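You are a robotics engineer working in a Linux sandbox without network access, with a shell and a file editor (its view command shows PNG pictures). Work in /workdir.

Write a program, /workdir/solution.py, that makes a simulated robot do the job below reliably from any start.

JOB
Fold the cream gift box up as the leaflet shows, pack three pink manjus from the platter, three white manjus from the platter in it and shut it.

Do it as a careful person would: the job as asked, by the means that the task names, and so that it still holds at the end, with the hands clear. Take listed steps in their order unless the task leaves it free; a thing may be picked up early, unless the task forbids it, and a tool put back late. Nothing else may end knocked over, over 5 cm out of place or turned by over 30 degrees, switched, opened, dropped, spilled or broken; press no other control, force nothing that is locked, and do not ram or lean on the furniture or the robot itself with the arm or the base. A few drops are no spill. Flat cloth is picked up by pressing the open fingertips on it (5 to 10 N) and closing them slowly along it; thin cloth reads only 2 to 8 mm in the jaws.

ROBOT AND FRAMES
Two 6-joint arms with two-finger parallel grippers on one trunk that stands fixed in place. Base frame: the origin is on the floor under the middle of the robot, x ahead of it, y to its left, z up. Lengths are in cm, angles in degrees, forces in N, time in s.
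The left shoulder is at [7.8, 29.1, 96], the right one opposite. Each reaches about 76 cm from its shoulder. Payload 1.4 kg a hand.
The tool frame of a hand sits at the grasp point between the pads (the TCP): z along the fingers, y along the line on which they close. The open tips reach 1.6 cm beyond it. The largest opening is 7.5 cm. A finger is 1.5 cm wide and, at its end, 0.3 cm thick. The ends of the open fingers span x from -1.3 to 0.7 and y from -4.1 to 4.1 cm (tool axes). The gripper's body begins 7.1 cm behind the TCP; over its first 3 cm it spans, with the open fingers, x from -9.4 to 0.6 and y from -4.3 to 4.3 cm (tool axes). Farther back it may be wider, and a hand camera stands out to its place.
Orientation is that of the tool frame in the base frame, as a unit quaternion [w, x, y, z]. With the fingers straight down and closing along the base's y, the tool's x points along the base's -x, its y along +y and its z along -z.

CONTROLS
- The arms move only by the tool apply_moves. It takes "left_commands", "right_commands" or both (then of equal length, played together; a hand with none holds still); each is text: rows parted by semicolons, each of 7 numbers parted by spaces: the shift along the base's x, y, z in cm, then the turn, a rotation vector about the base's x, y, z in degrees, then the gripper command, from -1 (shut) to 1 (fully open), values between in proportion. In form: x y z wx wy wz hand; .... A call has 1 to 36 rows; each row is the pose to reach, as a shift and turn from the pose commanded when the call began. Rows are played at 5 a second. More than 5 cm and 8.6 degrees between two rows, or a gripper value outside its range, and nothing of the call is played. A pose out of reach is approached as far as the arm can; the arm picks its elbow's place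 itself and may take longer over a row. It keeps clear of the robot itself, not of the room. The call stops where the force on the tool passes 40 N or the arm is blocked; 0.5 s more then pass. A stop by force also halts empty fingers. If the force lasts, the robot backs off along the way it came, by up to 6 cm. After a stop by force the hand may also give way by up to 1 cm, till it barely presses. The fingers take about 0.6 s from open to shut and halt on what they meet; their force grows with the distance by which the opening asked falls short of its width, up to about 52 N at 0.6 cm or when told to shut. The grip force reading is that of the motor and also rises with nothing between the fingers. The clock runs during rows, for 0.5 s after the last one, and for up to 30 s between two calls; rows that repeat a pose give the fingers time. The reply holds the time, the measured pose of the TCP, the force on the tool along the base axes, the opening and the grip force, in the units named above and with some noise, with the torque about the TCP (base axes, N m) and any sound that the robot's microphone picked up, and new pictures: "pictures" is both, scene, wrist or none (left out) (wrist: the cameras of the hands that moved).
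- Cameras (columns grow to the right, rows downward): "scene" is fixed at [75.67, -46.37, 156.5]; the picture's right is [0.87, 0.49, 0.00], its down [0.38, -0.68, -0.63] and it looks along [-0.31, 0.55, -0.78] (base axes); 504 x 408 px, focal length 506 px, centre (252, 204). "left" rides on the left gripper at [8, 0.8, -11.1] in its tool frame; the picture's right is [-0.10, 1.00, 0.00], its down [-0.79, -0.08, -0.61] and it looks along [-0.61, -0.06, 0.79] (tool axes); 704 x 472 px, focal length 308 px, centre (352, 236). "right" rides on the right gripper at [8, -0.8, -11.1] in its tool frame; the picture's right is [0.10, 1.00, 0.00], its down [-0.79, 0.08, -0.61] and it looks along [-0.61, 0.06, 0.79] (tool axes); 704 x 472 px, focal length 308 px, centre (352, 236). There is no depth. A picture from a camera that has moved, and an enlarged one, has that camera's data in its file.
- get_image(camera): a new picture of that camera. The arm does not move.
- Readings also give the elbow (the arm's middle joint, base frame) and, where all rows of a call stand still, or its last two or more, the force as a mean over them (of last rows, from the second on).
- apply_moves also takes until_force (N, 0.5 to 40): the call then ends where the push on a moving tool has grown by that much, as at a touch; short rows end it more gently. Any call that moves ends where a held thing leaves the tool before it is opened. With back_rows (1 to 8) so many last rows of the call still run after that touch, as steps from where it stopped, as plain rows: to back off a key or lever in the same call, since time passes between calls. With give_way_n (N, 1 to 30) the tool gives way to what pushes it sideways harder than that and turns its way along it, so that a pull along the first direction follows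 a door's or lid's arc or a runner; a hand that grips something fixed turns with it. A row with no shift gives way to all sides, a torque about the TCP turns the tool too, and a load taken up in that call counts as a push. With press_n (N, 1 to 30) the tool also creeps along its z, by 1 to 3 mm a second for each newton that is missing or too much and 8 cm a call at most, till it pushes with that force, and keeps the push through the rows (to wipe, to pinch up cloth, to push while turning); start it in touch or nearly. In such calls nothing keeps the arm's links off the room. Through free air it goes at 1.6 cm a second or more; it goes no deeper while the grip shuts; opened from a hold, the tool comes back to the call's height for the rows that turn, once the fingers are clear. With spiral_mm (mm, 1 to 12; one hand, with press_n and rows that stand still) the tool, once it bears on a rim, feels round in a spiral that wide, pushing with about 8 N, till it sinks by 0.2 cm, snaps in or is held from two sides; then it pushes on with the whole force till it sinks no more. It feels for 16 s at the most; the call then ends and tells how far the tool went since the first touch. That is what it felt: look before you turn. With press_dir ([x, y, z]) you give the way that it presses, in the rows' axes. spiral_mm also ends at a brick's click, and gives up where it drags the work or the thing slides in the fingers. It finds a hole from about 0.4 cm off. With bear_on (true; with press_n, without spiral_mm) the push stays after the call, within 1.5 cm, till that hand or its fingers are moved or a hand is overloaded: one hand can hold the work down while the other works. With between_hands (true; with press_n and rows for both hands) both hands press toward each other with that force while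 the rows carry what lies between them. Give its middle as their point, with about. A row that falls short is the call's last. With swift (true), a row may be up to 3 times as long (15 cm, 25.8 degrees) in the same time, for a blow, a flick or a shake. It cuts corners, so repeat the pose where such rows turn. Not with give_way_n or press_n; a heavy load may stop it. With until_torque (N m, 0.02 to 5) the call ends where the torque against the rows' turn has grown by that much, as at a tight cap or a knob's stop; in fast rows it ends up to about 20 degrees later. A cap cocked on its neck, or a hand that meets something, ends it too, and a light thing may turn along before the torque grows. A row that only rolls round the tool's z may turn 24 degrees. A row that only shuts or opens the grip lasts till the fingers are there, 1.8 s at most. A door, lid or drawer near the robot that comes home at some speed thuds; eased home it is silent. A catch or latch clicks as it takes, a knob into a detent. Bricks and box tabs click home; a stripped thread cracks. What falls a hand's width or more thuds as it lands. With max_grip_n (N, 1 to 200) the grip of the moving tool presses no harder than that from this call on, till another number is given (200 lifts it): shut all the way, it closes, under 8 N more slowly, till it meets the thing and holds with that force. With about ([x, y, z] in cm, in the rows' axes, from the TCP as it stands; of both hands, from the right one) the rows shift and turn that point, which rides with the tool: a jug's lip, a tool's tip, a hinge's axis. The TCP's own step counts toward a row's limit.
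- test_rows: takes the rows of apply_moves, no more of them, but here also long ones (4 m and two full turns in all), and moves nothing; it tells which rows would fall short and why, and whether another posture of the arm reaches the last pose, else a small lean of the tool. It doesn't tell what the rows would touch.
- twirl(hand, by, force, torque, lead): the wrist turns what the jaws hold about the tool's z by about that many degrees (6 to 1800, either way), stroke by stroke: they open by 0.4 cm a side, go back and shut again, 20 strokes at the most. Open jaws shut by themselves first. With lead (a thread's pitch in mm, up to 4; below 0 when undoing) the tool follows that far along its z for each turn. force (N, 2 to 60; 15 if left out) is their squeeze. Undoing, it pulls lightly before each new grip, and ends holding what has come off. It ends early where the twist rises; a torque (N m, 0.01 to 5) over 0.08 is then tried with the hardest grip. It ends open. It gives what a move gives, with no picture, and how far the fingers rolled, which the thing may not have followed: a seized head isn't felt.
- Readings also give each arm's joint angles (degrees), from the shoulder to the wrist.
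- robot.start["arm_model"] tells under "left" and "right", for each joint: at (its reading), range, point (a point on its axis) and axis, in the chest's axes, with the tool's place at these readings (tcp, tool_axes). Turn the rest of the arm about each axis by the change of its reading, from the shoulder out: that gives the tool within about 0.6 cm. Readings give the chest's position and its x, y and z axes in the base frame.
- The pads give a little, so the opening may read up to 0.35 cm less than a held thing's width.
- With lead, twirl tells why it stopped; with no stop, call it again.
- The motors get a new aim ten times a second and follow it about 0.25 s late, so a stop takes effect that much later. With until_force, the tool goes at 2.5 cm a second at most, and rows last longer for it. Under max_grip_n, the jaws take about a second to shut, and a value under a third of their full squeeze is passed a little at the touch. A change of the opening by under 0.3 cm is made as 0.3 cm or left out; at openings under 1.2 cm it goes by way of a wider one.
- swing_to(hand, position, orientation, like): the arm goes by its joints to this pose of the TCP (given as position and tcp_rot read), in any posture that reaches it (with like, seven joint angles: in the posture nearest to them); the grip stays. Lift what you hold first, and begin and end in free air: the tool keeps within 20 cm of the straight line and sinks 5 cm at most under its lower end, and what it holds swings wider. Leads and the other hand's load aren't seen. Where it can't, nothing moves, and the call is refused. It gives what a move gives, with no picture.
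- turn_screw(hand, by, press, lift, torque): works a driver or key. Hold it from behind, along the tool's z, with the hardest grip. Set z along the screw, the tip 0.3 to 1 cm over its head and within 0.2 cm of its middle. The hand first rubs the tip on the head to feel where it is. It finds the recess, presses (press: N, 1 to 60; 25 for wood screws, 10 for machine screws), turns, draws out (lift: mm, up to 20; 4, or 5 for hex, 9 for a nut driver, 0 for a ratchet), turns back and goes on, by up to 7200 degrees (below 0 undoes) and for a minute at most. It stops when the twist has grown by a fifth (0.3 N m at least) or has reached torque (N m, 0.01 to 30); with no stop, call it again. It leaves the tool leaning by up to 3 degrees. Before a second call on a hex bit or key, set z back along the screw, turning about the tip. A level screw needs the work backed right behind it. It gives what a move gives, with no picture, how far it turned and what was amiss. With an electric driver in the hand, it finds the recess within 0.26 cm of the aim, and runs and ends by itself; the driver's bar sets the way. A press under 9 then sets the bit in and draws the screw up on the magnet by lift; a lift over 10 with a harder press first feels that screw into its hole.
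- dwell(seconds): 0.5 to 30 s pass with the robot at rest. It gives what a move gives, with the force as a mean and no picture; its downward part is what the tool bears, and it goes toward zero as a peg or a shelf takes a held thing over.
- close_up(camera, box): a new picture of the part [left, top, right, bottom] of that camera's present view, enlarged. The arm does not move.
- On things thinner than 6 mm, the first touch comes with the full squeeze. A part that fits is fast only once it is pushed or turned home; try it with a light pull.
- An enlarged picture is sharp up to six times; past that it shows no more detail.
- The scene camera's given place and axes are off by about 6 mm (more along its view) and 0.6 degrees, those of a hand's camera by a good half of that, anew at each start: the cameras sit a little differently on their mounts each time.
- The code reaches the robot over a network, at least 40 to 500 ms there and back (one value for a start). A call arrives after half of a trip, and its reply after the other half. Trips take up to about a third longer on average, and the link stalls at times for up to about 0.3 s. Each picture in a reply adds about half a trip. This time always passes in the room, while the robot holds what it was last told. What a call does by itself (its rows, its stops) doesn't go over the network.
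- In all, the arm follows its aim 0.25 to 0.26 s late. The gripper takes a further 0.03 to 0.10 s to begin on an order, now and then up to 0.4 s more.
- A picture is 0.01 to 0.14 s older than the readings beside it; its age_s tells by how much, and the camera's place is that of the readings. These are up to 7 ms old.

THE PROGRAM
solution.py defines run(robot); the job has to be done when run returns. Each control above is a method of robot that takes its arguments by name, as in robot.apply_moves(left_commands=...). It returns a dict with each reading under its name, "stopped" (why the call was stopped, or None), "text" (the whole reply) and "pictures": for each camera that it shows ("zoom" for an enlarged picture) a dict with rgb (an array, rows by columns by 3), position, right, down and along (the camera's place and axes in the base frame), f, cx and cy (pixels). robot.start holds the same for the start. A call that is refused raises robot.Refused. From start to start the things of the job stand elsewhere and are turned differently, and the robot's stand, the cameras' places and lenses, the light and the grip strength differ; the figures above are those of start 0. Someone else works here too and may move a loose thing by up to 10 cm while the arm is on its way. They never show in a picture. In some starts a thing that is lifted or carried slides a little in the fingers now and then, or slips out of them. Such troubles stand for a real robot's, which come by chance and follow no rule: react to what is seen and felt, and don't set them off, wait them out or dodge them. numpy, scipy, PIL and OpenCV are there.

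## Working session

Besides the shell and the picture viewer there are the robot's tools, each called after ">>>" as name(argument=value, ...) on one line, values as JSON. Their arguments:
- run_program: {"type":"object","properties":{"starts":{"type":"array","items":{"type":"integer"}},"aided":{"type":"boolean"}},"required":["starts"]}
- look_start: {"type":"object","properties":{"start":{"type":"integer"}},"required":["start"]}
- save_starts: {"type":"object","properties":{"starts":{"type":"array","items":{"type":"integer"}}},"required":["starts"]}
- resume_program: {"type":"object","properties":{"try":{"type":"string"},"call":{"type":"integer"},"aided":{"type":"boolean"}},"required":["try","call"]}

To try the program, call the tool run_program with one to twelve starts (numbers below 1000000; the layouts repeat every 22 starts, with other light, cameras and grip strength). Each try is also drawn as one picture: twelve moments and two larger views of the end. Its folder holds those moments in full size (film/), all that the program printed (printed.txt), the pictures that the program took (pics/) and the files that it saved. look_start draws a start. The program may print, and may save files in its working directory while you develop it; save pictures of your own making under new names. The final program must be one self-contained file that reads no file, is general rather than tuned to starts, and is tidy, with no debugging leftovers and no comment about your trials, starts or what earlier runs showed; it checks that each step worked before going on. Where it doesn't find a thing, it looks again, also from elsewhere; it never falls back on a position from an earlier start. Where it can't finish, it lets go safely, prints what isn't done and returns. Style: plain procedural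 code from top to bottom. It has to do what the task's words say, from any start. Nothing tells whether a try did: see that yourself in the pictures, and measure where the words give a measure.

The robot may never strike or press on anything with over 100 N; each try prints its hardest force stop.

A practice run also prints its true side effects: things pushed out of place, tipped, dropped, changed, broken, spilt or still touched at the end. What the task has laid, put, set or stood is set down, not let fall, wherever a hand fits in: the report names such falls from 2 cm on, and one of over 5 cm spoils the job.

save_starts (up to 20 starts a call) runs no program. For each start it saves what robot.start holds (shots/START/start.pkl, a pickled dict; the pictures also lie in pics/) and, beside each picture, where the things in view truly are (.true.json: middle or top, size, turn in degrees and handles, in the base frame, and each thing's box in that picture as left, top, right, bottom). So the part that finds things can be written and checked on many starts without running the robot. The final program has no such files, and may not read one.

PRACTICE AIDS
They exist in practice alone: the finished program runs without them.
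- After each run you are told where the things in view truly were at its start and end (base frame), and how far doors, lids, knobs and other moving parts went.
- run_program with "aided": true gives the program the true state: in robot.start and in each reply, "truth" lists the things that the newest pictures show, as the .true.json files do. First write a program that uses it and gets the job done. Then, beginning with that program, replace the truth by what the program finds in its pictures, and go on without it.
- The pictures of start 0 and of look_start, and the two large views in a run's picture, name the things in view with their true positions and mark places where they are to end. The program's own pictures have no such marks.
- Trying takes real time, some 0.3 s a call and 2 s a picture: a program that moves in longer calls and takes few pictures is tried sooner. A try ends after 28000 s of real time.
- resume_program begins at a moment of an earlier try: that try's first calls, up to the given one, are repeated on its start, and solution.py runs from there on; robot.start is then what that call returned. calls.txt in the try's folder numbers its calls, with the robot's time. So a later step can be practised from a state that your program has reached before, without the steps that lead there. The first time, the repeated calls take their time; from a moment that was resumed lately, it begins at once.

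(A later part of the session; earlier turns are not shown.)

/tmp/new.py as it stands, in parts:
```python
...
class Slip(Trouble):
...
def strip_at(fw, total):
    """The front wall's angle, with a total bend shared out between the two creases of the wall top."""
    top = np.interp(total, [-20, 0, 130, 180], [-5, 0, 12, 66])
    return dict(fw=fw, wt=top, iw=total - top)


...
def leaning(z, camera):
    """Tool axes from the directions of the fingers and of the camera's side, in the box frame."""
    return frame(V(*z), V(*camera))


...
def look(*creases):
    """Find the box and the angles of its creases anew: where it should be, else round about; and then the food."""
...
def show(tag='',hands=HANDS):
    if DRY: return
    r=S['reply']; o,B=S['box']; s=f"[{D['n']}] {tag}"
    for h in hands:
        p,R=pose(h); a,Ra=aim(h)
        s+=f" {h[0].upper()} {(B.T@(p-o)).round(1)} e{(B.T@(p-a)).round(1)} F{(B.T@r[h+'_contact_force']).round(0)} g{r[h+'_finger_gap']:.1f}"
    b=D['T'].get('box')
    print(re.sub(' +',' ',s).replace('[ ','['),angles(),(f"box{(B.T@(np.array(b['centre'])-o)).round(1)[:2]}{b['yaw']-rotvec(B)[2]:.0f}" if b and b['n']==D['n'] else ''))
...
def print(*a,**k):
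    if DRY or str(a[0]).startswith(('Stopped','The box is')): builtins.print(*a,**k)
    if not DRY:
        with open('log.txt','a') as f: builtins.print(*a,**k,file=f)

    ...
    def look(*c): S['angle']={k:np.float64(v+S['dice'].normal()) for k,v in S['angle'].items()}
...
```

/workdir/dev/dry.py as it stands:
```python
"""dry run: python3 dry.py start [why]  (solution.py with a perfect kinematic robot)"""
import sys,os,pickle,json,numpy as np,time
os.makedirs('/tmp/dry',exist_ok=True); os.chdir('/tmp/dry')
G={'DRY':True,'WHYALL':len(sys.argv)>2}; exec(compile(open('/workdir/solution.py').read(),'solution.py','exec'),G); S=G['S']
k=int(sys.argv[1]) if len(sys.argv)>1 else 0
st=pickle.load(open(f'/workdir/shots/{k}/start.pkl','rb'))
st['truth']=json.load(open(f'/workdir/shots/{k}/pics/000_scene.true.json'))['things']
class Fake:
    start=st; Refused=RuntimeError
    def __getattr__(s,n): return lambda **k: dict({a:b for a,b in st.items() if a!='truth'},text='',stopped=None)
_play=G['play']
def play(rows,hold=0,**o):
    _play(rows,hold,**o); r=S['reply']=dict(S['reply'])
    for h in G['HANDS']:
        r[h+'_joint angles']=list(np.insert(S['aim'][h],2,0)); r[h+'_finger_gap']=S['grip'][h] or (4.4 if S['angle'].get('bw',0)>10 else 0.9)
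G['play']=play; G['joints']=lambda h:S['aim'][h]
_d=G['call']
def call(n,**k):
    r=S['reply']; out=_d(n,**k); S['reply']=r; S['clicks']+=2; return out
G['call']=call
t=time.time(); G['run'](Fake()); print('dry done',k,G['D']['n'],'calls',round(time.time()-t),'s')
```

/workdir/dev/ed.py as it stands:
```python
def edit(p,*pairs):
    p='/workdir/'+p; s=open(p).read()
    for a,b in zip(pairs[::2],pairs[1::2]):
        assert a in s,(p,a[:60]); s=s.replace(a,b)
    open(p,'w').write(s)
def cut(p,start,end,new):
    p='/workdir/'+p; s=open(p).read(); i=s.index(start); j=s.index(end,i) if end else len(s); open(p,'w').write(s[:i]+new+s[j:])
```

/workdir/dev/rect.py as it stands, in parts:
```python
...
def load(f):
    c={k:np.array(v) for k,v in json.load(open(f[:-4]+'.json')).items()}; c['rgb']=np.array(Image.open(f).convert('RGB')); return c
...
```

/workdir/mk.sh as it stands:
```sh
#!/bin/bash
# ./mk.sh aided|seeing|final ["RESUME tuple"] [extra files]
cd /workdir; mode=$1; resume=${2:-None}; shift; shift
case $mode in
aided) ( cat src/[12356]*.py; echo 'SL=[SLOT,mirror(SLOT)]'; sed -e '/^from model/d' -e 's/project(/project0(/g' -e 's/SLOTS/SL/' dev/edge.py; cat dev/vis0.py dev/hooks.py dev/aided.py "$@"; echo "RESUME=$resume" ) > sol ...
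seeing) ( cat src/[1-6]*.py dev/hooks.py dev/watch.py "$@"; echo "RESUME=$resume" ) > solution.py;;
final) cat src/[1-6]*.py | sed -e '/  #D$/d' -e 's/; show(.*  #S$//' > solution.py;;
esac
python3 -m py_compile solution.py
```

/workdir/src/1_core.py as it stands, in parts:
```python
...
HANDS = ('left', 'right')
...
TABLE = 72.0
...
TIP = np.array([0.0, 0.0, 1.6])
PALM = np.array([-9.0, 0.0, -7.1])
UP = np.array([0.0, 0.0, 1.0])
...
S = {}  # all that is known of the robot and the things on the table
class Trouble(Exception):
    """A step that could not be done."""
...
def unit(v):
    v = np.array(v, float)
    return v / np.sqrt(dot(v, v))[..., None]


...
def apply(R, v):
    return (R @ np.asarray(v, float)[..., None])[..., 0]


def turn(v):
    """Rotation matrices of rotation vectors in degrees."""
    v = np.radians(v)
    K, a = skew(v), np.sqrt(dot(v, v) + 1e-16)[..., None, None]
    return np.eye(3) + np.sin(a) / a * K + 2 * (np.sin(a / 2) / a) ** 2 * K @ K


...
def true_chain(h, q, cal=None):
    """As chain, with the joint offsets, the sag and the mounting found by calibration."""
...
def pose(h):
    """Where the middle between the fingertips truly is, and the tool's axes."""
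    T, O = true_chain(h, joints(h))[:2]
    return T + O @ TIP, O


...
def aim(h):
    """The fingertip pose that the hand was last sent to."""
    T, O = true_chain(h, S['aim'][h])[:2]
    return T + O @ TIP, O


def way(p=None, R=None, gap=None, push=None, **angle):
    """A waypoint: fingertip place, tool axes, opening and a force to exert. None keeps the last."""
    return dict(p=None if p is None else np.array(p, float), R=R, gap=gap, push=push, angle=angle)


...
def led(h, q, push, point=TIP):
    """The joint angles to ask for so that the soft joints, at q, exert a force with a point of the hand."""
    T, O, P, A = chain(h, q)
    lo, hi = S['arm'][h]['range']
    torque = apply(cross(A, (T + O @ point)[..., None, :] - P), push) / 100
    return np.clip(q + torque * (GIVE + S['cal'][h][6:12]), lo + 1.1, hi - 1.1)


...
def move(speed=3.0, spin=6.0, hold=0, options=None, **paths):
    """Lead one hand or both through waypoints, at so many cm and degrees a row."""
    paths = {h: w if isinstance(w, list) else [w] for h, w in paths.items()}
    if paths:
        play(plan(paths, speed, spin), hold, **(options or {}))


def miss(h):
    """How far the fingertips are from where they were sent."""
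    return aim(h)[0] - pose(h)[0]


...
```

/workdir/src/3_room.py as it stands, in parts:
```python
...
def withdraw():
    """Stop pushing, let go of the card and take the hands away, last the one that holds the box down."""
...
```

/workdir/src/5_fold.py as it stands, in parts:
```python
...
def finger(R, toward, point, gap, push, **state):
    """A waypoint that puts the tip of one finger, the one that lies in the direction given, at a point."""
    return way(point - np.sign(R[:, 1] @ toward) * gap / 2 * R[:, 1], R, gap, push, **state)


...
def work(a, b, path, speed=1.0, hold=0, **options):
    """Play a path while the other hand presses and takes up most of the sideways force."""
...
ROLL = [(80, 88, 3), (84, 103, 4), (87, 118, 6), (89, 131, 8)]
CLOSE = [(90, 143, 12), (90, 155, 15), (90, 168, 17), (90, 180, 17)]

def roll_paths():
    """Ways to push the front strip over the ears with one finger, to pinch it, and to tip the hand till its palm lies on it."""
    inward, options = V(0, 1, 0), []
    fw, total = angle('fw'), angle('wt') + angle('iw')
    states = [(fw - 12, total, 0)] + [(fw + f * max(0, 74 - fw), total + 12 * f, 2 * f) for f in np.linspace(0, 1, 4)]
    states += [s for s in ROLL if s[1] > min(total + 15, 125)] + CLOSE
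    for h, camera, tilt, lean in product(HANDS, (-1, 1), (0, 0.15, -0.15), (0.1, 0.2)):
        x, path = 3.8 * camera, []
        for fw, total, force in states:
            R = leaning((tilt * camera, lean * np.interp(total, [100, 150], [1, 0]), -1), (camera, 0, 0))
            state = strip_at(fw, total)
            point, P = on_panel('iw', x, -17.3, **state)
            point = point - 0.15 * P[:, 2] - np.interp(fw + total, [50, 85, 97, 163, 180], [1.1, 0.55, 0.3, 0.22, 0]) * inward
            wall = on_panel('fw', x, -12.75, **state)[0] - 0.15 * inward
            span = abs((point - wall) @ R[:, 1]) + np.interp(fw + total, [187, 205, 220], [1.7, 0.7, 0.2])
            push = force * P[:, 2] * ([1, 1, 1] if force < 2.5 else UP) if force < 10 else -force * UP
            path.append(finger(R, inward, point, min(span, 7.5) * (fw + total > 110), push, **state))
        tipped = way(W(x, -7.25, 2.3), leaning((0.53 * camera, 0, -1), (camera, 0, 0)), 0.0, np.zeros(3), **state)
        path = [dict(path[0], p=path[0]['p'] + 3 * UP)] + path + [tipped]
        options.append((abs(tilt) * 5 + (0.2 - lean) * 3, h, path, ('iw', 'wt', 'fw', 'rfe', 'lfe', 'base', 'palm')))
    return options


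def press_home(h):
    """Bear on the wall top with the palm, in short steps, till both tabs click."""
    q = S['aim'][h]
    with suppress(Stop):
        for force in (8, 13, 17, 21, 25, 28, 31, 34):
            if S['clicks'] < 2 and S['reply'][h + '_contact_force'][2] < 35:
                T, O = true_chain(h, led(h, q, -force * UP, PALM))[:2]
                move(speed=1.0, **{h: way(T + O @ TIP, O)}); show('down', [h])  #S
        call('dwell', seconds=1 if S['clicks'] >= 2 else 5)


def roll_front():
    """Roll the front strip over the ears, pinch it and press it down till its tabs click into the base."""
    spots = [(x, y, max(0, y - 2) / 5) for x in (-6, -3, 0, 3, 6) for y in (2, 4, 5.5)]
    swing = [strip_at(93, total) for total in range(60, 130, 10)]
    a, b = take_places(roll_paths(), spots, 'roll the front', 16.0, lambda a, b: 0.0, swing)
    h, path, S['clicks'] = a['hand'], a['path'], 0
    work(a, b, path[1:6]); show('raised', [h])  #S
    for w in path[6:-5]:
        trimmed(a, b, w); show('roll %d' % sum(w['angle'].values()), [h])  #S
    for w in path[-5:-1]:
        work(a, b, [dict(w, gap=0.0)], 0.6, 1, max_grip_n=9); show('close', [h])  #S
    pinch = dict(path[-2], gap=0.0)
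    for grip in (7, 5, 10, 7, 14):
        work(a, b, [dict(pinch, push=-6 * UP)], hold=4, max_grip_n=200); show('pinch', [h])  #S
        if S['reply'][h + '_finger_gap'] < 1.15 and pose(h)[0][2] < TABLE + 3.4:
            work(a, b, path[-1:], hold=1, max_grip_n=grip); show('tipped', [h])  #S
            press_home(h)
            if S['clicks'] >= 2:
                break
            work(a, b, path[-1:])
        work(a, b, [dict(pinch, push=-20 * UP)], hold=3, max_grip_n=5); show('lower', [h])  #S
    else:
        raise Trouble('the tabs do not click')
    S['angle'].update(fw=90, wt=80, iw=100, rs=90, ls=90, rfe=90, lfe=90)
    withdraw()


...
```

```bash
cd /workdir; grep -v '   @\|food' runs/076_start2/log.txt | cut -c1-170
```

```text
 > roll the front r c0.0 wt1.6 p[-4. -16. 8.] z[0. 0.2] l c1.4 rbe1.6 p[-0. 5. 0.] z[0.2 -0.4] ap3.4
[221] raised R [-3.9 -9.3 7.7] e[-0.1 -0.2 -0.4] F[-1. -4. 1.] g4.7 lfe=88 wt=6 iw=68 fw=65 ls=83 lbe=91 rbe=91 box[0.6 0.5]-0
[226] roll 168 R [-3.8 -7.9 5.9] e[-0. -0.2 -0.3] F[-1. 1. 1.] g5.7 wt=9 iw=90 fw=72 box[0.6 0.5]-0
[228] roll 187 R [-3.8 -7.2 5.3] e[0. -0.1 0.2] F[-0. -4. 3.] g5.8 iw=92 fw=77 box[0.6 0.5]-0
[233] roll 205 R [-3.8 -5.9 4.3] e[-0. 0.5 0.2] F[-1. 0. 6.] g4.4 iw=99 fw=86 box[0.6 0.5]-0
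[234] roll 220 R [-3.8 -6.2 3.1] e[0. 0. -0.3] F[-1. -2. 4.] g3.5 lfe=90 wt=10 iw=119 fw=90 ls=84 box[0.6 0.5]-0
[235] close R [-3.8 -6.3 2.6] e[0. 0.1 -0.2] F[-0. 1. 13.] g3.0 wt=17 iw=122 ls=85 box[0.6 0.5]-0
[236] close R [-3.8 -6.5 2.1] e[-0. 0.2 -0.2] F[0. -2. 15.] g2.8 wt=24 box[0.6 0.5]-0
[237] close R [-3.4 -6.6 -0.1] e[0.4 0.5 -2. ] F[-1. 3. 9.] g2.8 wt=30 iw=125 ls=87 box[0.6 0.5]-0
[238] close R [-3.4 -6.6 -0.1] e[0.4 0.8 -1.8] F[-0. 4. 9.] g2.7  box[0.6 0.5]-0
[239] pinch R [-3.3 -6.7 0.3] e[0.5 0.7 -1.4] F[-0. 0. 2.] g2.2 wt=38 box[0.6 0.5]-0
[240] lower R [-3.1 -6.9 -0.1] e[0.7 0.5 -1.8] F[-1. 0. 13.] g2.2 iw=124 box[0.6 0.5]-0
[241] pinch R [-3.2 -6.8 0.2] e[0.6 0.6 -1.5] F[-0. -1. 1.] g2.0 wt=41 box[0.6 0.5]-0
[242] lower R [-3.3 -7.1 -0.2] e[0.5 0.4 -1.8] F[-0. 2. 13.] g1.9 wt=42 box[0.6 0.5]-0
[243] pinch R [-3.4 -7.1 0.2] e[0.4 0.4 -1.4] F[0. 1. 1.] g1.7 wt=46 box[0.6 0.5]-0
[244] lower R [-3.3 -7.2 -0.2] e[0.5 0.2 -1.8] F[-0. 0. 13.] g1.7 iw=123 box[0.6 0.5]-0
[245] pinch R [-3.2 -7.3 0.2] e[0.6 0.1 -1.5] F[1. 4. 1.] g0.9 wt=58 iw=121 ls=88 box[0.6 0.5]-0
[246] tipped R [-3. -7.8 1.3] e[0.8 -0.6 -1. ] F[-3. -5. 1.] g0.9 wt=60 iw=120 box[1.  0.1]3
[247] down R [-3.1 -7.9 1.2] e[0.8 1.2 1.7] F[-3. 1. 11.] g0.9  box[1.  0.1]3
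   # 248 stopped in row 3 (right hand): the arm was blocked; the commanded pose is now the measured one
[250] lower R [-2.9 -8.1 -0.1] e[0.9 -0.6 -1.8] F[2. 2. 15.] g1.0 iw=119 box[1.1 0.2]3
[251] pinch R [-3. -7.9 0.2] e[0.8 -0.4 -1.5] F[1. 5. 1.] g0.9  box[1.1 0.2]3
[252] tipped R [-2.9 -8. 1.1] e[0.9 -0.7 -1.2] F[-5. -6. 5.] g0.9 wt=61 box[1.2 0.1]4
   # 253 stopped in row 4 (right hand): the arm was blocked; the commanded pose is now the measured one
[255] lower R [-2.8 -8. -0. ] e[1. -0.6 -1.7] F[3. 2. 14.] g1.0  box[1.7 0.3]3
Trying to lock the front wall: the tabs do not click
   # 259 stopped in row 12 (right hand): the held thing left the tool; the commanded pose is now the measured one
While withdrawing: what was held has left the fingers
   off left [-0.03 -0.58  0.63]
   reset left [-0.   -0.34 -0.11]
   off right [ 2.79  3.88 -2.26]
   reset right [ 0.33  0.46 -0.13]
 = [266] look u20.6 v41.2 -46 q0.14 e[ 4.3 -20.7] 32 rs87 ls75 rbe93 lfe86 fw27/43 wt1/27 iw11/74
 = [268] look u29.4 v43.3 -13 q0.35 e[ -3.5 -16. ] -1 rs80 rbe87 rfe83/88 fw36/43 wt29/27 iw116/74
 = [270] look u38.0 v29.3 -15 q0.56 e[0.4 0.1] 1 ls71 rbe85 lbe78 fw95/43 wt3/27 iw35/74
 > move the box r c1.2 iw1.5 p[-11. 1. 6.] z[0. 0.5] 
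 = [282] confirm u38.0 v29.2 -15 q0.48 e[0.5 0. ] 1 ls71/83 lbe78/90 fw95/43 wt3/27 iw35/74 bw0/9
[285] moved R [-16.9 24.4 3.2] e[0.2 -0.2 -0.1] F[-1. -5. 0.] g0.2 lfe=88 wt=27 iw=74 fw=43 ls=89 lbe=90 bw=9 box[-8.7 17. ]-31
 = [288] look u21.5 v38.5 -44 q0.42 e[0.1 0.3] -1 ls80/83 lbe83/90 lfe96/88 fw26 iw36/74 bw0/7 l0/4
 = [290] look u21.5 v38.4 -44 q0.41 e[0.2 0.3] -1 ls80/83 lbe83/90 lfe96/88 fw30 iw31/74 bw0/7 l0/4
 = [292] look u21.5 v38.4 -44 q0.41 e[0.2 0.3] -1 ls80/83 lbe83/90 lfe96/88 fw30 iw31/74 bw0/7 l0/4
 = [296] look u21.5 v38.4 -44 q0.41 e[0.2 0.3] -1 ls80 lbe82 lfe96 fw63
Stopped: the box is not to be seen. Not done: fold the tray; fold the back wall, the wings and the flap; pack the pink manjus; pack the white manjus; shut the box.
```

```bash
cd /workdir && sed -n '38,52p' runs/076_start2/calls.txt | tr '\n' ';'; ls runs/076_start2/film; python3 - <<'E'
from PIL import Image
import glob
fs=sorted(glob.glob('/workdir/runs/076_start2/film/*'))
ims=[Image.open(f).convert('RGB') for f in fs if f.endswith('png') or f.endswith('jpg')]
print(len(ims),ims[0].size)
sel=ims[3:9]
W=Image.new('RGB',(3*420,2*340))
for i,m in enumerate(sel):
    w,h=m.size; W.paste(m.crop((int(w*.1),int(h*.1),int(w*.85),int(h*.85))).resize((420,340)),(i%3*420,i//3*340))
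W.save('/workdir/view/a.png')
E
```

```text
38 68.3 s get_image;39 73.8 s apply_moves;40 74.1 s get_image;41 78.1 s close_up;42 80.0 s get_image;43 81.9 s close_up;44 82.4 s get_image;45 82.8 s close_up;46 83.8 s close_up;47 95.3 s apply_moves;48 95.6 s close_up;49 96.8 s apply_moves;50 100.4 s apply_moves;51 103.3 s apply_moves;52 106.3 s apply_moves;00_0s.png
01_43s.png
02_68s.png
03_120s.png
04_172s.png
05_221s.png
06_328s.png
07_411s.png
08_594s.png
09_786s.png
10_828s.png
11_852s.png
12 (640, 400)
```

View /workdir/view/a.png

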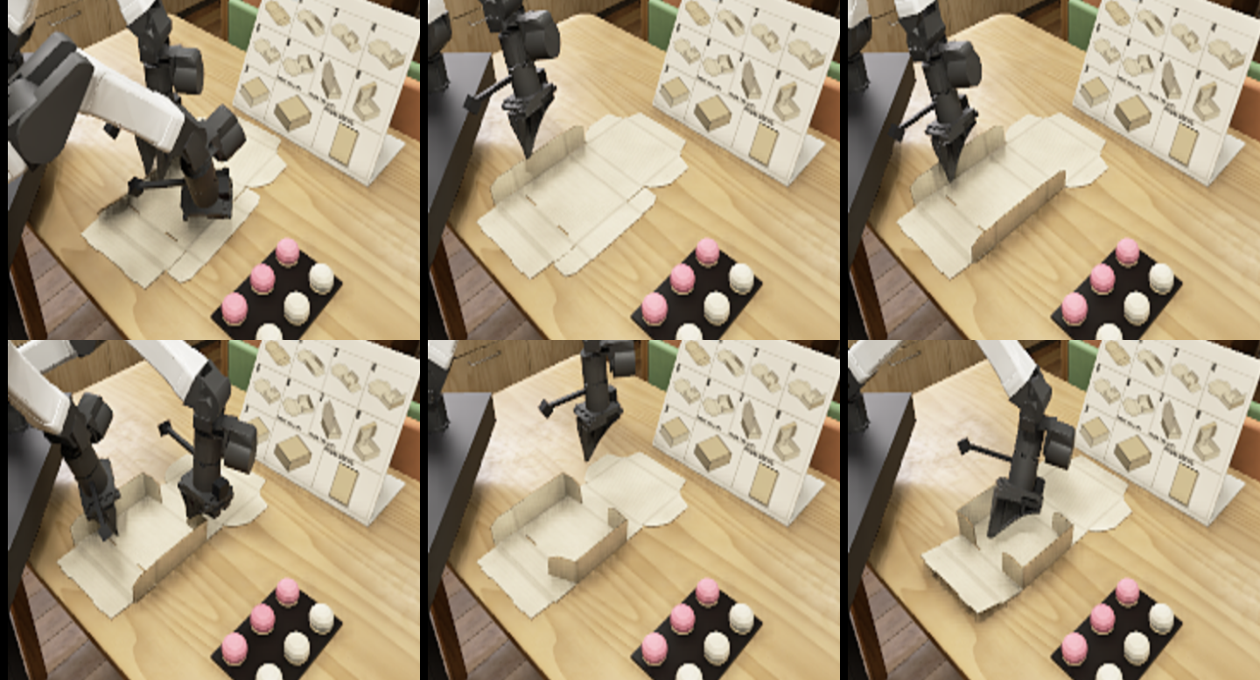

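```bash
cd /workdir && sed -n '247,267p' runs/076_start2/calls.txt | tr '\n' ';'; sed -n '1,/^def resumed/p' dev/hooks.py | head -60
```

```text
247 737.2 s apply_moves;248 739.1 s apply_moves;249 741.6 s apply_moves;250 745.0 s apply_moves;251 748.0 s apply_moves;252 750.0 s apply_moves;253 752.3 s apply_moves;254 754.8 s apply_moves;255 758.2 s apply_moves;256 761.0 s apply_moves;257 763.0 s apply_moves;258 765.4 s apply_moves;259 769.1 s apply_moves;260 770.1 s apply_moves;261 772.5 s apply_moves;262 776.5 s apply_moves;263 777.5 s swing_to;264 781.1 s apply_moves;265 782.2 s swing_to;266 782.5 s close_up;267 785.8 s get_image;
# ======== dev helpers
import pickle, os, glob, time
from collections import Counter
np.set_printoptions(precision=2, suppress=True, linewidth=200)
D={'n':0,'T':{},'M':[],'shown':{}}
DRY=globals().get('DRY',False)
_call=call
def note(r):
    t=r.get('truth')
    if t:
        for x in t:
            if 'manju' in x['name']: continue
            k=x['name'].replace('cream gift box','').strip() or 'box'
            if 'now' in x: k=''.join(w[0] for w in k.split())
            D['T'][k]=dict(x,n=D['n'])
        D['M']=[x for x in t if 'manju' in x['name']]
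def call(name,**k):
    r=_call(name,**k); D['n']+=1; note(r)
    if name not in ('close_up','get_image'):
        for l in r['text'].split('\n'):
            if l and not l.startswith(('clock','left_','right_','chest','left joints allow','right joints allow','stops so far')): print('   #',D['n'],l[:200])
    return r
def dump(tag,extra=None):
    if not DRY: pickle.dump(({a:b for a,b in S.items() if a not in('robot','reply')},D,{a:b for a,b in S['reply'].items() if a not in('pictures','truth')},extra),open('%s_%d.pkl'%(tag,D['n']),'wb'))
def resumed(robot,steps):
```

```bash
cd /workdir && cat > /tmp/e.py <<'E'
from ed import *
f='src/5_fold.py'
edit(f, "CLOSE = [(90, 143, 12), (90, 155, 15), (90, 168, 17), (90, 180, 17)]", "CLOSE = [(90, 141, 11), (90, 148, 14), (90, 155, 17), (90, 170, 0)]")
edit(f, "path.append(finger(R, inward, point, min(span, 7.5) * (fw + total > 110), push, **state))\n        tipped = way(W(x, -7.25, 2.3), leaning((0.53 * camera, 0, -1), (camera, 0, 0)), 0.0, np.zeros(3), **state)\n        path = [dict(path[0], p=path[0]['p'] + 3 * UP)] + path + [tipped]",
"""path.append(finger(R, inward, point, min(span, 7.5) * (fw + total > 110), push, **state))
        shut = [way(W(x, -7.25, 2.3), R, 0.0, np.zeros(3), **strip_at(90, 180))
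                for R in (R, leaning((0.53 * camera, 0, -1), (camera, 0, 0)))]
        path = [dict(path[0], p=path[0]['p'] + 3 * UP)] + path + shut""", ", (90, 170, 0)]", "]")
cut(f, "def press_home", "def roll_front", '''def press_home(h, force):
    """Bear on the wall top with the palm till both tabs click."""
    T, O = true_chain(h, led(h, S['aim'][h], -force / 2 * UP, PALM))[:2]
    lead = T + O @ TIP - aim(h)[0]
    with suppress(Stop):
        move(speed=1.0, hold=14, options=dict(press_n=force, press_dir=unit(lead).tolist()), **{h: way(T + O @ TIP, O)})
    show('down', HANDS)
    call('dwell', seconds=1); show('dwell', HANDS)


''')
cut(f, "    for w in path[-5:-1]:", "    S['angle'].update(fw=90, wt=80", '''    for w in path[-5:-2]:
        if pose(h)[0][2] > TABLE + 2.85:
            work(a, b, [dict(w, gap=0.0)], 0.6, 1, max_grip_n=12); show('close', [h])  #S
    for grip, force in ((7, 22), (7, 27), (5, 30), (10, 30), (7, 30)):
        work(a, b, [dict(path[-2], push=-6 * UP)], hold=4, max_grip_n=200); show('pinch', [h])  #S
        if S['reply'][h + '_finger_gap'] < 1.15 and 1.2 < pose(h)[0][2] - TABLE < 3.2:
            work(a, b, path[-1:], hold=1, max_grip_n=grip); show('tipped', [h])  #S
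            press_home(h, force)
            if S['clicks'] >= 2:
                break
            work(a, b, path[-1:]); show('relaxed', [h])  #S
        work(a, b, [dict(path[-2], push=-np.clip(14 * miss(h)[2] * -1, -14, 18) * UP)], hold=3, max_grip_n=5); show('seat', [h])  #S
    else:
        work(a, b, [dict(path[-2], gap=7.5)], hold=5)
        raise Trouble('the tabs do not click')
''')
E
cd dev && PYTHONPATH=. python3 /tmp/e.py; cd ..; cat > /tmp/x.py <<'E'

_rf=roll_front
def roll_front():
    try: _rf()
    except Trouble as t:
        print('T',t); withdraw()
    show('end'); look('fw','wt','iw')
    raise SystemExit
E
sed -i 's/raise SystemExit/raise Done()/' /tmp/x.py; cat >> /tmp/x.py <<'E'
class Done(Exception): pass
_run=run
def run(robot):
    try: _run(robot)
    except Done: pass
E
cp /tmp/x.py dev/x_roll.py; ./mk.sh seeing "[('075_start2',215,1),('075_start7',285,1),('075_start6',242,1)]" dev/x_roll.py; cd dev;  OMP_NUM_THREADS=1 python3 dry.py 7 2>&1 | tail -5
```

```text
 > roll the front r c0.0 wt1.6 p[4. -16. 8.] z[-0. 0.2] l c1.4 rbe1.8 p[0. 6. 0.] z[0.2 -0.4] ap2.3
dry done 7 265 calls 11 s
```

>>> resume_program(try="075_start2", call=215, aided=true)

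```text
start 2: the program ran to its end; ended at 755 s after 40 calls; force stops 0; side effects: none; picture: runs/077_start2/film.png
truly, at the start (base frame, cm): cream gift box middle [43.3, 12.2, 72.1], turned -40.0 degrees; pink manju middle [55.7, -13.6, 74.2], turned -45.0 degrees; cream gift box inside top [43.4, 12.4, 72.3], turned -40.0 degrees; pink manju middle [61.2, -8.1, 74.2], turned -45.0 degrees; pink manju middle [66.7, -2.6, 74.2], turned -45.0 degrees; white manju middle [72.3, -8.3, 74.2], turned -45.0 degrees; white manju middle [61.3, -19.3, 74.2], turned -45.0 degrees; white manju middle [66.8, -13.8, 74.2], turned -45.0 degrees; cream gift box left front ear middle [27.0, 12.5, 72.1], turned to -0.0 degrees (shut 90.0, open 0.0); cream gift box wall top middle [34.9, 2.2, 72.1], turned to -0.0 degrees (shut 90.0, open 0.0); cream gift box inner wall middle [33.1, 0.0, 72.1], turned to -0.0 degrees (shut 90.0, open 0.0); cream gift box front wall middle [36.8, 4.4, 72.1], turned to -0.0 degrees (shut 90.0, open 0.0); cream gift box left side middle [33.6, 20.4, 72.1], turned to 0.0 degrees (shut 90.0, open 0.0); cream gift box right front ear middle [46.5, -3.8, 72.1], turned to -0.0 degrees (shut 90.0, open 0.0); cream gift box left back ear middle [40.1, 28.2, 72.1], turned to 0.0 degrees (shut 90.0, open 0.0); cream gift box back wall middle [49.9, 20.1, 72.1], turned to -0.0 degrees (shut 90.0, open 0.0)
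truly, at the end (base frame, cm): cream gift box middle [43.0, 11.7, 72.2], turned -43.0 degrees; pink manju middle [55.7, -13.6, 74.2], turned -45.0 degrees; cream gift box inside top [43.1, 11.8, 72.3], turned -43.0 degrees; pink manju middle [61.2, -8.1, 74.2], turned -45.0 degrees; pink manju middle [66.7, -2.6, 74.2], turned -45.0 degrees; white manju middle [72.3, -8.3, 74.2], turned -45.0 degrees; white manju middle [61.3, -19.3, 74.2], turned -45.0 degrees; white manju middle [66.8, -13.8, 74.2], turned -45.0 degrees; cream gift box left lid wing middle [48.2, 34.5, 72.2], turned to 0.1 degrees (shut 90.0, open 0.0); cream gift box left back ear middle [42.3, 22.2, 75.0], turned to 90.9 degrees (shut 90.0, open 0.0); cream gift box left side middle [35.3, 18.8, 74.7], turned to 82.7 degrees (shut 90.0, open 0.0); cream gift box lid middle [56.5, 26.3, 72.2], turned to -0.0 degrees (shut 90.0, open 0.0); cream gift box back wall middle [49.9, 19.2, 72.2], turned to -0.0 degrees (shut 90.0, open 0.0); cream gift box lid flap middle [62.8, 33.1, 72.2], turned to 0.0 degrees (shut 90.0, open 0.0)
truly, parts that move: cream gift box left front ear turns from 90 (shut) to 0 (open) degrees: -0 at the start, -0 to 90 on the way, 87.9 at the end; cream gift box wall top turns from 90 (shut) to 0 (open) degrees: -0 at the start, -0 to 59.7 on the way, 26.8 at the end; cream gift box inner wall turns from 90 (shut) to 0 (open) degrees: -0 at the start, -0 to 124.3 on the way, 72.6 at the end; cream gift box front wall turns from 90 (shut) to 0 (open) degrees: -0 at the start, -0 to 90.6 on the way, 52.1 at the end; cream gift box left side turns from 90 (shut) to 0 (open) degrees: 0 at the start, 0 to 87.9 on the way, 82.7 at the end; cream gift box right front ear turns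 from 90 (shut) to 0 (open) degrees: -0 at the start, -0 to 87.8 on the way, 87.8 at the end; cream gift box left back ear turns from 90 (shut) to 0 (open) degrees: 0 at the start, 0 to 91 on the way, 90.9 at the end; cream gift box back wall turns from 90 (shut) to 0 (open) degrees: -0 at the start, -2.1 to -0 on the way, -0 at the end
```

```bash
cd /workdir; grep -v '   @\|food' runs/077_start2/log.txt | cut -c1-220 | tail -n +5
```

```text
[233] roll 205 R [-3.8 -6.1 4.1] e[0. 0.3 -0. ] F[-2. 1. 4.] g4.3 iw=104 fw=86 box[0.6 0.5]-0
[234] roll 220 R [-3.8 -6.4 3.6] e[-0. -0.1 0.2] F[-0. -1. 5.] g3.4 lfe=89 iw=116 fw=89 ls=84 box[0.6 0.5]-0
[235] close R [-3.8 -6.4 3. ] e[0. -0.1 0.1] F[-2. -2. 13.] g2.8 wt=13 iw=123 fw=90 box[0.6 0.5]-0
[236] close R [-3.9 -6.6 2.8] e[-0.1 -0. 0.2] F[-0. 0. 14.] g2.5 wt=18 iw=124 ls=85 box[0.6 0.5]-0
[237] pinch R [-3.8 -7.2 2.7] e[-0. 0. 0.4] F[-1. 3. 5.] g0.8 wt=54 ls=87 box[0.6 0.5]-0
[238] tipped R [-3.8 -7.2 2.9] e[-0. 0.1 0.6] F[-2. -4. 3.] g1.0 wt=56 iw=121 box[0.6 0.5]-0
[239] down L [-0.1 5.6 -0.2] e[-0.1 0.1 -0.5] F[1. 2. 18.] g0.0 R [-4. -7.5 2.4] e[-0.1 2.4 4. ] F[-0. -1. 26.] g1.0 iw=119 box[0.6 0.5]-0
[240] dwell L [-0.1 5.6 -0.2] e[-0.1 0.1 -0.5] F[1. 1. 18.] g0.0 R [-4. -7.5 2.4] e[-0.1 2.4 4. ] F[-0. 0. 26.] g1.0 wt=57 box[0.6 0.5]-0
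[241] relaxed R [-3.9 -7.2 2.8] e[-0.1 0. 0.5] F[-1. -1. 9.] g1.1 iw=118 box[0.6 0.5]-0
[242] seat R [-3.6 -7.3 0.9] e[0.2 -0.1 -1.4] F[2. 1. 8.] g1.1 wt=58 iw=120 box[0.6 0.5]-0
   # 243 stopped in row 5 (right hand): the arm was blocked; the commanded pose is now the measured one
T the move ended early: stopped in row 5 (right hand): the arm was blocked; the commanded pose is now the measured one
   off right [ 0.06  0.2  -0.01]
   reset right [ 0.07  0.17 -0.08]
   off left [-0.37 -0.69  0.93]
   reset left [ 0.21 -0.15  0.07]
[253] end L [-35.8 14.8 15.9] e[-0.3 -0. -0.1] F[0. 1. -1.] g0.0 R [26.5 -53.5 16.1] e[0.1 -0.2 0.1] F[0. 0. 0.] g4.8 lfe=88 ls=83 box[ 0.7 -0.4]2
 = [254] look u21.6 v38.1 -43 q0.81 e[ 0. -0.] -0 fw55 wt9 iw89
```

```bash
cd /workdir
cat > /tmp/e.py <<'E'
from ed import *
f='src/5_fold.py'
cut(f, "def press_home", "def roll_front", '''def press_home(h, force, lever):
    """Bear on the wall top with the palm, tipping the hand on so that the fingers take none of the load."""
    T, O = true_chain(h, led(h, S['aim'][h], -force * UP, PALM))[:2]
    spin = turn(lever * O[:, 1])
    with suppress(Stop):
        move(speed=1.1, **{h: way(T + O @ PALM + spin @ O @ (TIP - PALM), spin @ O)}); show('down', [h])  #S
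        call('dwell', seconds=2); show('dwell', [h])  #S


''')
edit(f, "for grip, force in ((7, 22), (7, 27), (5, 30), (10, 30), (7, 30)):", "for grip, force, lever in ((10, 22, 8), (10, 27, 8), (10, 31, 8), (10, 31, 14), (16, 31, 14)):", "press_home(h, force)\n            if", "press_home(h, force, lever)\n            if")
E
cd dev && PYTHONPATH=. python3 /tmp/e.py; cd ..; python3 - <<'E'
import numpy as np
from scipy.spatial.transform import Rotation as Ro
# palm (-9,0,-7.1) relative to tip under + rotation about tool y: which way along tool z?
v=np.array([-9,0,-8.7]); print(Ro.from_rotvec([0,8,0],degrees=True).apply(v)-v)
E
./mk.sh seeing "[('075_start2',215,1),('075_start7',285,1),('075_start6',242,1)]" dev/x_roll.py; cd dev;  OMP_NUM_THREADS=1 python3 dry.py 7 2>&1 | tail -2
```

```text
[-1.1232186   0.          1.33722571]
 > roll the front r c0.0 wt1.6 p[4. -16. 8.] z[-0. 0.2] l c1.4 rbe1.8 p[0. 6. 0.] z[0.2 -0.4] ap2.3
dry done 7 265 calls 12 s
```

>>> resume_program(try="075_start2", call=215, aided=true)

```text
start 2: the program ran to its end; ended at 757 s after 40 calls; force stops 0; side effects: none; picture: runs/078_start2/film.png
truly, at the start (base frame, cm): cream gift box middle [43.3, 12.2, 72.1], turned -40.0 degrees; pink manju middle [55.7, -13.6, 74.2], turned -45.0 degrees; cream gift box inside top [43.4, 12.4, 72.3], turned -40.0 degrees; pink manju middle [61.2, -8.1, 74.2], turned -45.0 degrees; pink manju middle [66.7, -2.6, 74.2], turned -45.0 degrees; white manju middle [72.3, -8.3, 74.2], turned -45.0 degrees; white manju middle [61.3, -19.3, 74.2], turned -45.0 degrees; white manju middle [66.8, -13.8, 74.2], turned -45.0 degrees; cream gift box left front ear middle [27.0, 12.5, 72.1], turned to -0.0 degrees (shut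 90.0, open 0.0); cream gift box wall top middle [34.9, 2.2, 72.1], turned to -0.0 degrees (shut 90.0, open 0.0); cream gift box inner wall middle [33.1, 0.0, 72.1], turned to -0.0 degrees (shut 90.0, open 0.0); cream gift box front wall middle [36.8, 4.4, 72.1], turned to -0.0 degrees (shut 90.0, open 0.0); cream gift box left side middle [33.6, 20.4, 72.1], turned to 0.0 degrees (shut 90.0, open 0.0); cream gift box right front ear middle [46.5, -3.8, 72.1], turned to -0.0 degrees (shut 90.0, open 0.0); cream gift box left back ear middle [40.1, 28.2, 72.1], turned to 0.0 degrees (shut 90.0, open 0.0); cream gift box back wall middle [49.9, 20.1, 72.1], turned to -0.0 degrees (shut 90.0, open 0.0)
truly, at the end (base frame, cm): cream gift box middle [43.8, 12.4, 72.2], turned -44.0 degrees; pink manju middle [55.7, -13.6, 74.2], turned -45.0 degrees; cream gift box inside top [43.9, 12.5, 72.3], turned -44.0 degrees; pink manju middle [61.2, -8.1, 74.2], turned -45.0 degrees; pink manju middle [66.7, -2.6, 74.2], turned -45.0 degrees; white manju middle [72.3, -8.3, 74.2], turned -45.0 degrees; white manju middle [61.3, -19.3, 74.2], turned -45.0 degrees; white manju middle [66.8, -13.8, 74.2], turned -45.0 degrees; cream gift box left lid wing middle [49.4, 35.0, 72.2], turned to 0.1 degrees (shut 90.0, open 0.0); cream gift box left back ear middle [43.5, 22.7, 74.7], turned to 91.0 degrees (shut 90.0, open 0.0); cream gift box left side middle [36.4, 19.4, 74.7], turned to 89.0 degrees (shut 90.0, open 0.0); cream gift box back wall middle [50.9, 19.7, 72.1], turned to -0.0 degrees (shut 90.0, open 0.0); cream gift box lid middle [57.6, 26.7, 72.1], turned to 0.0 degrees (shut 90.0, open 0.0); cream gift box lid flap middle [64.0, 33.4, 72.2], turned to 0.0 degrees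 (shut 90.0, open 0.0); cream gift box wall top middle [38.7, 7.1, 77.3], turned to 82.6 degrees (shut 90.0, open 0.0)
truly, parts that move: cream gift box left front ear turns from 90 (shut) to 0 (open) degrees: -0 at the start, -0 to 90 on the way, 89.6 at the end; cream gift box wall top turns from 90 (shut) to 0 (open) degrees: -0 at the start, -0 to 84 on the way, 82.6 at the end; cream gift box inner wall turns from 90 (shut) to 0 (open) degrees: -0 at the start, -0 to 125.8 on the way, 96.5 at the end; cream gift box front wall turns from 90 (shut) to 0 (open) degrees: -0 at the start, -0 to 90.6 on the way, 89.5 at the end; cream gift box left side turns from 90 (shut) to 0 (open) degrees: 0 at the start, 0 to 89 on the way, 89 at the end; cream gift box right front ear turns from 90 (shut) to 0 (open) degrees: -0 at the start, -0 to 87.8 on the way, 87.8 at the end; cream gift box left back ear turns from 90 (shut) to 0 (open) degrees: 0 at the start, 0 to 91 on the way, 91 at the end; cream gift box back wall turns from 90 (shut) to 0 (open) degrees: -0 at the start, -0 to -0 on the way, -0 at the end
```

```bash
cd /workdir; grep -v '   @\|food' runs/078_start2/log.txt | cut -c1-160 | tail -n +6
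```

```text
[233] roll 220 R [-3.8 -6.5 3.4] e[-0. -0.3 0. ] F[-2. -2. 4.] g3.5 lfe=90 iw=118 fw=89 ls=84 box[0.6 0.5]-0
[234] close R [-3.9 -6.5 3. ] e[-0.1 -0.1 0.1] F[-1. -1. 12.] g2.7 wt=15 iw=123 box[0.6 0.5]-0
[235] close R [-3.9 -6.7 2.7] e[-0.1 -0.1 0. ] F[-3. -1. 16.] g2.4 wt=18 iw=126 fw=90 ls=86 box[0.6 0.5]-0
[236] pinch R [-3.8 -7.2 2.7] e[-0. 0. 0.4] F[-1. 3. 5.] g0.8 wt=55 iw=124 ls=87 box[0.6 0.5]-0
[237] tipped R [-3.9 -7.2 2.9] e[-0.1 0.1 0.6] F[-2. -3. 2.] g0.9 wt=58 iw=120 box[0.6 0.5]-0
   # 238 stopped in row 8 (right hand): the arm was blocked; the commanded pose is now the measured one
[239] relaxed R [-3.9 -7.2 3. ] e[-0.1 0.1 0.7] F[1. 3. 4.] g0.9 wt=61 iw=119 box[0.7 0.6]1
[240] seat R [-3.5 -7.3 2. ] e[0.3 -0. -0.3] F[0. 2. 8.] g0.9  box[0.7 0.6]1
[241] pinch R [-3.5 -7.2 2.1] e[0.3 0. -0.2] F[2. 1. 4.] g0.8  box[0.7 0.6]1
[242] tipped R [-3.7 -7.3 2.2] e[0.1 -0. -0.1] F[-4. -2. 5.] g0.9  box[0.7 0.6]1
   # 243 heard: click, click
   # 243 stopped in row 10 (right hand): the arm was blocked; the commanded pose is now the measured one
   off right [0.76 0.4  0.7 ]
   reset right [0.47 0.34 0.18]
   off left [-0.31 -0.5   0.52]
   reset left [-0.02 -0.34 -0.15]
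[253] end L [-35.8 15.1 16.1] e[-0.2 0.3 0.2] F[1. 0. -1.] g0.0 R [26.3 -53.8 15.9] e[-0.1 -0.5 -0.1] F[0. 0. -0.] g4.9 wt=83 ls=89 box[0.7 0.7]1
 = [254] look u21.6 v39.1 -44 q0.85 e[0. 0.] -0 fw91 wt37/83 iw116
```

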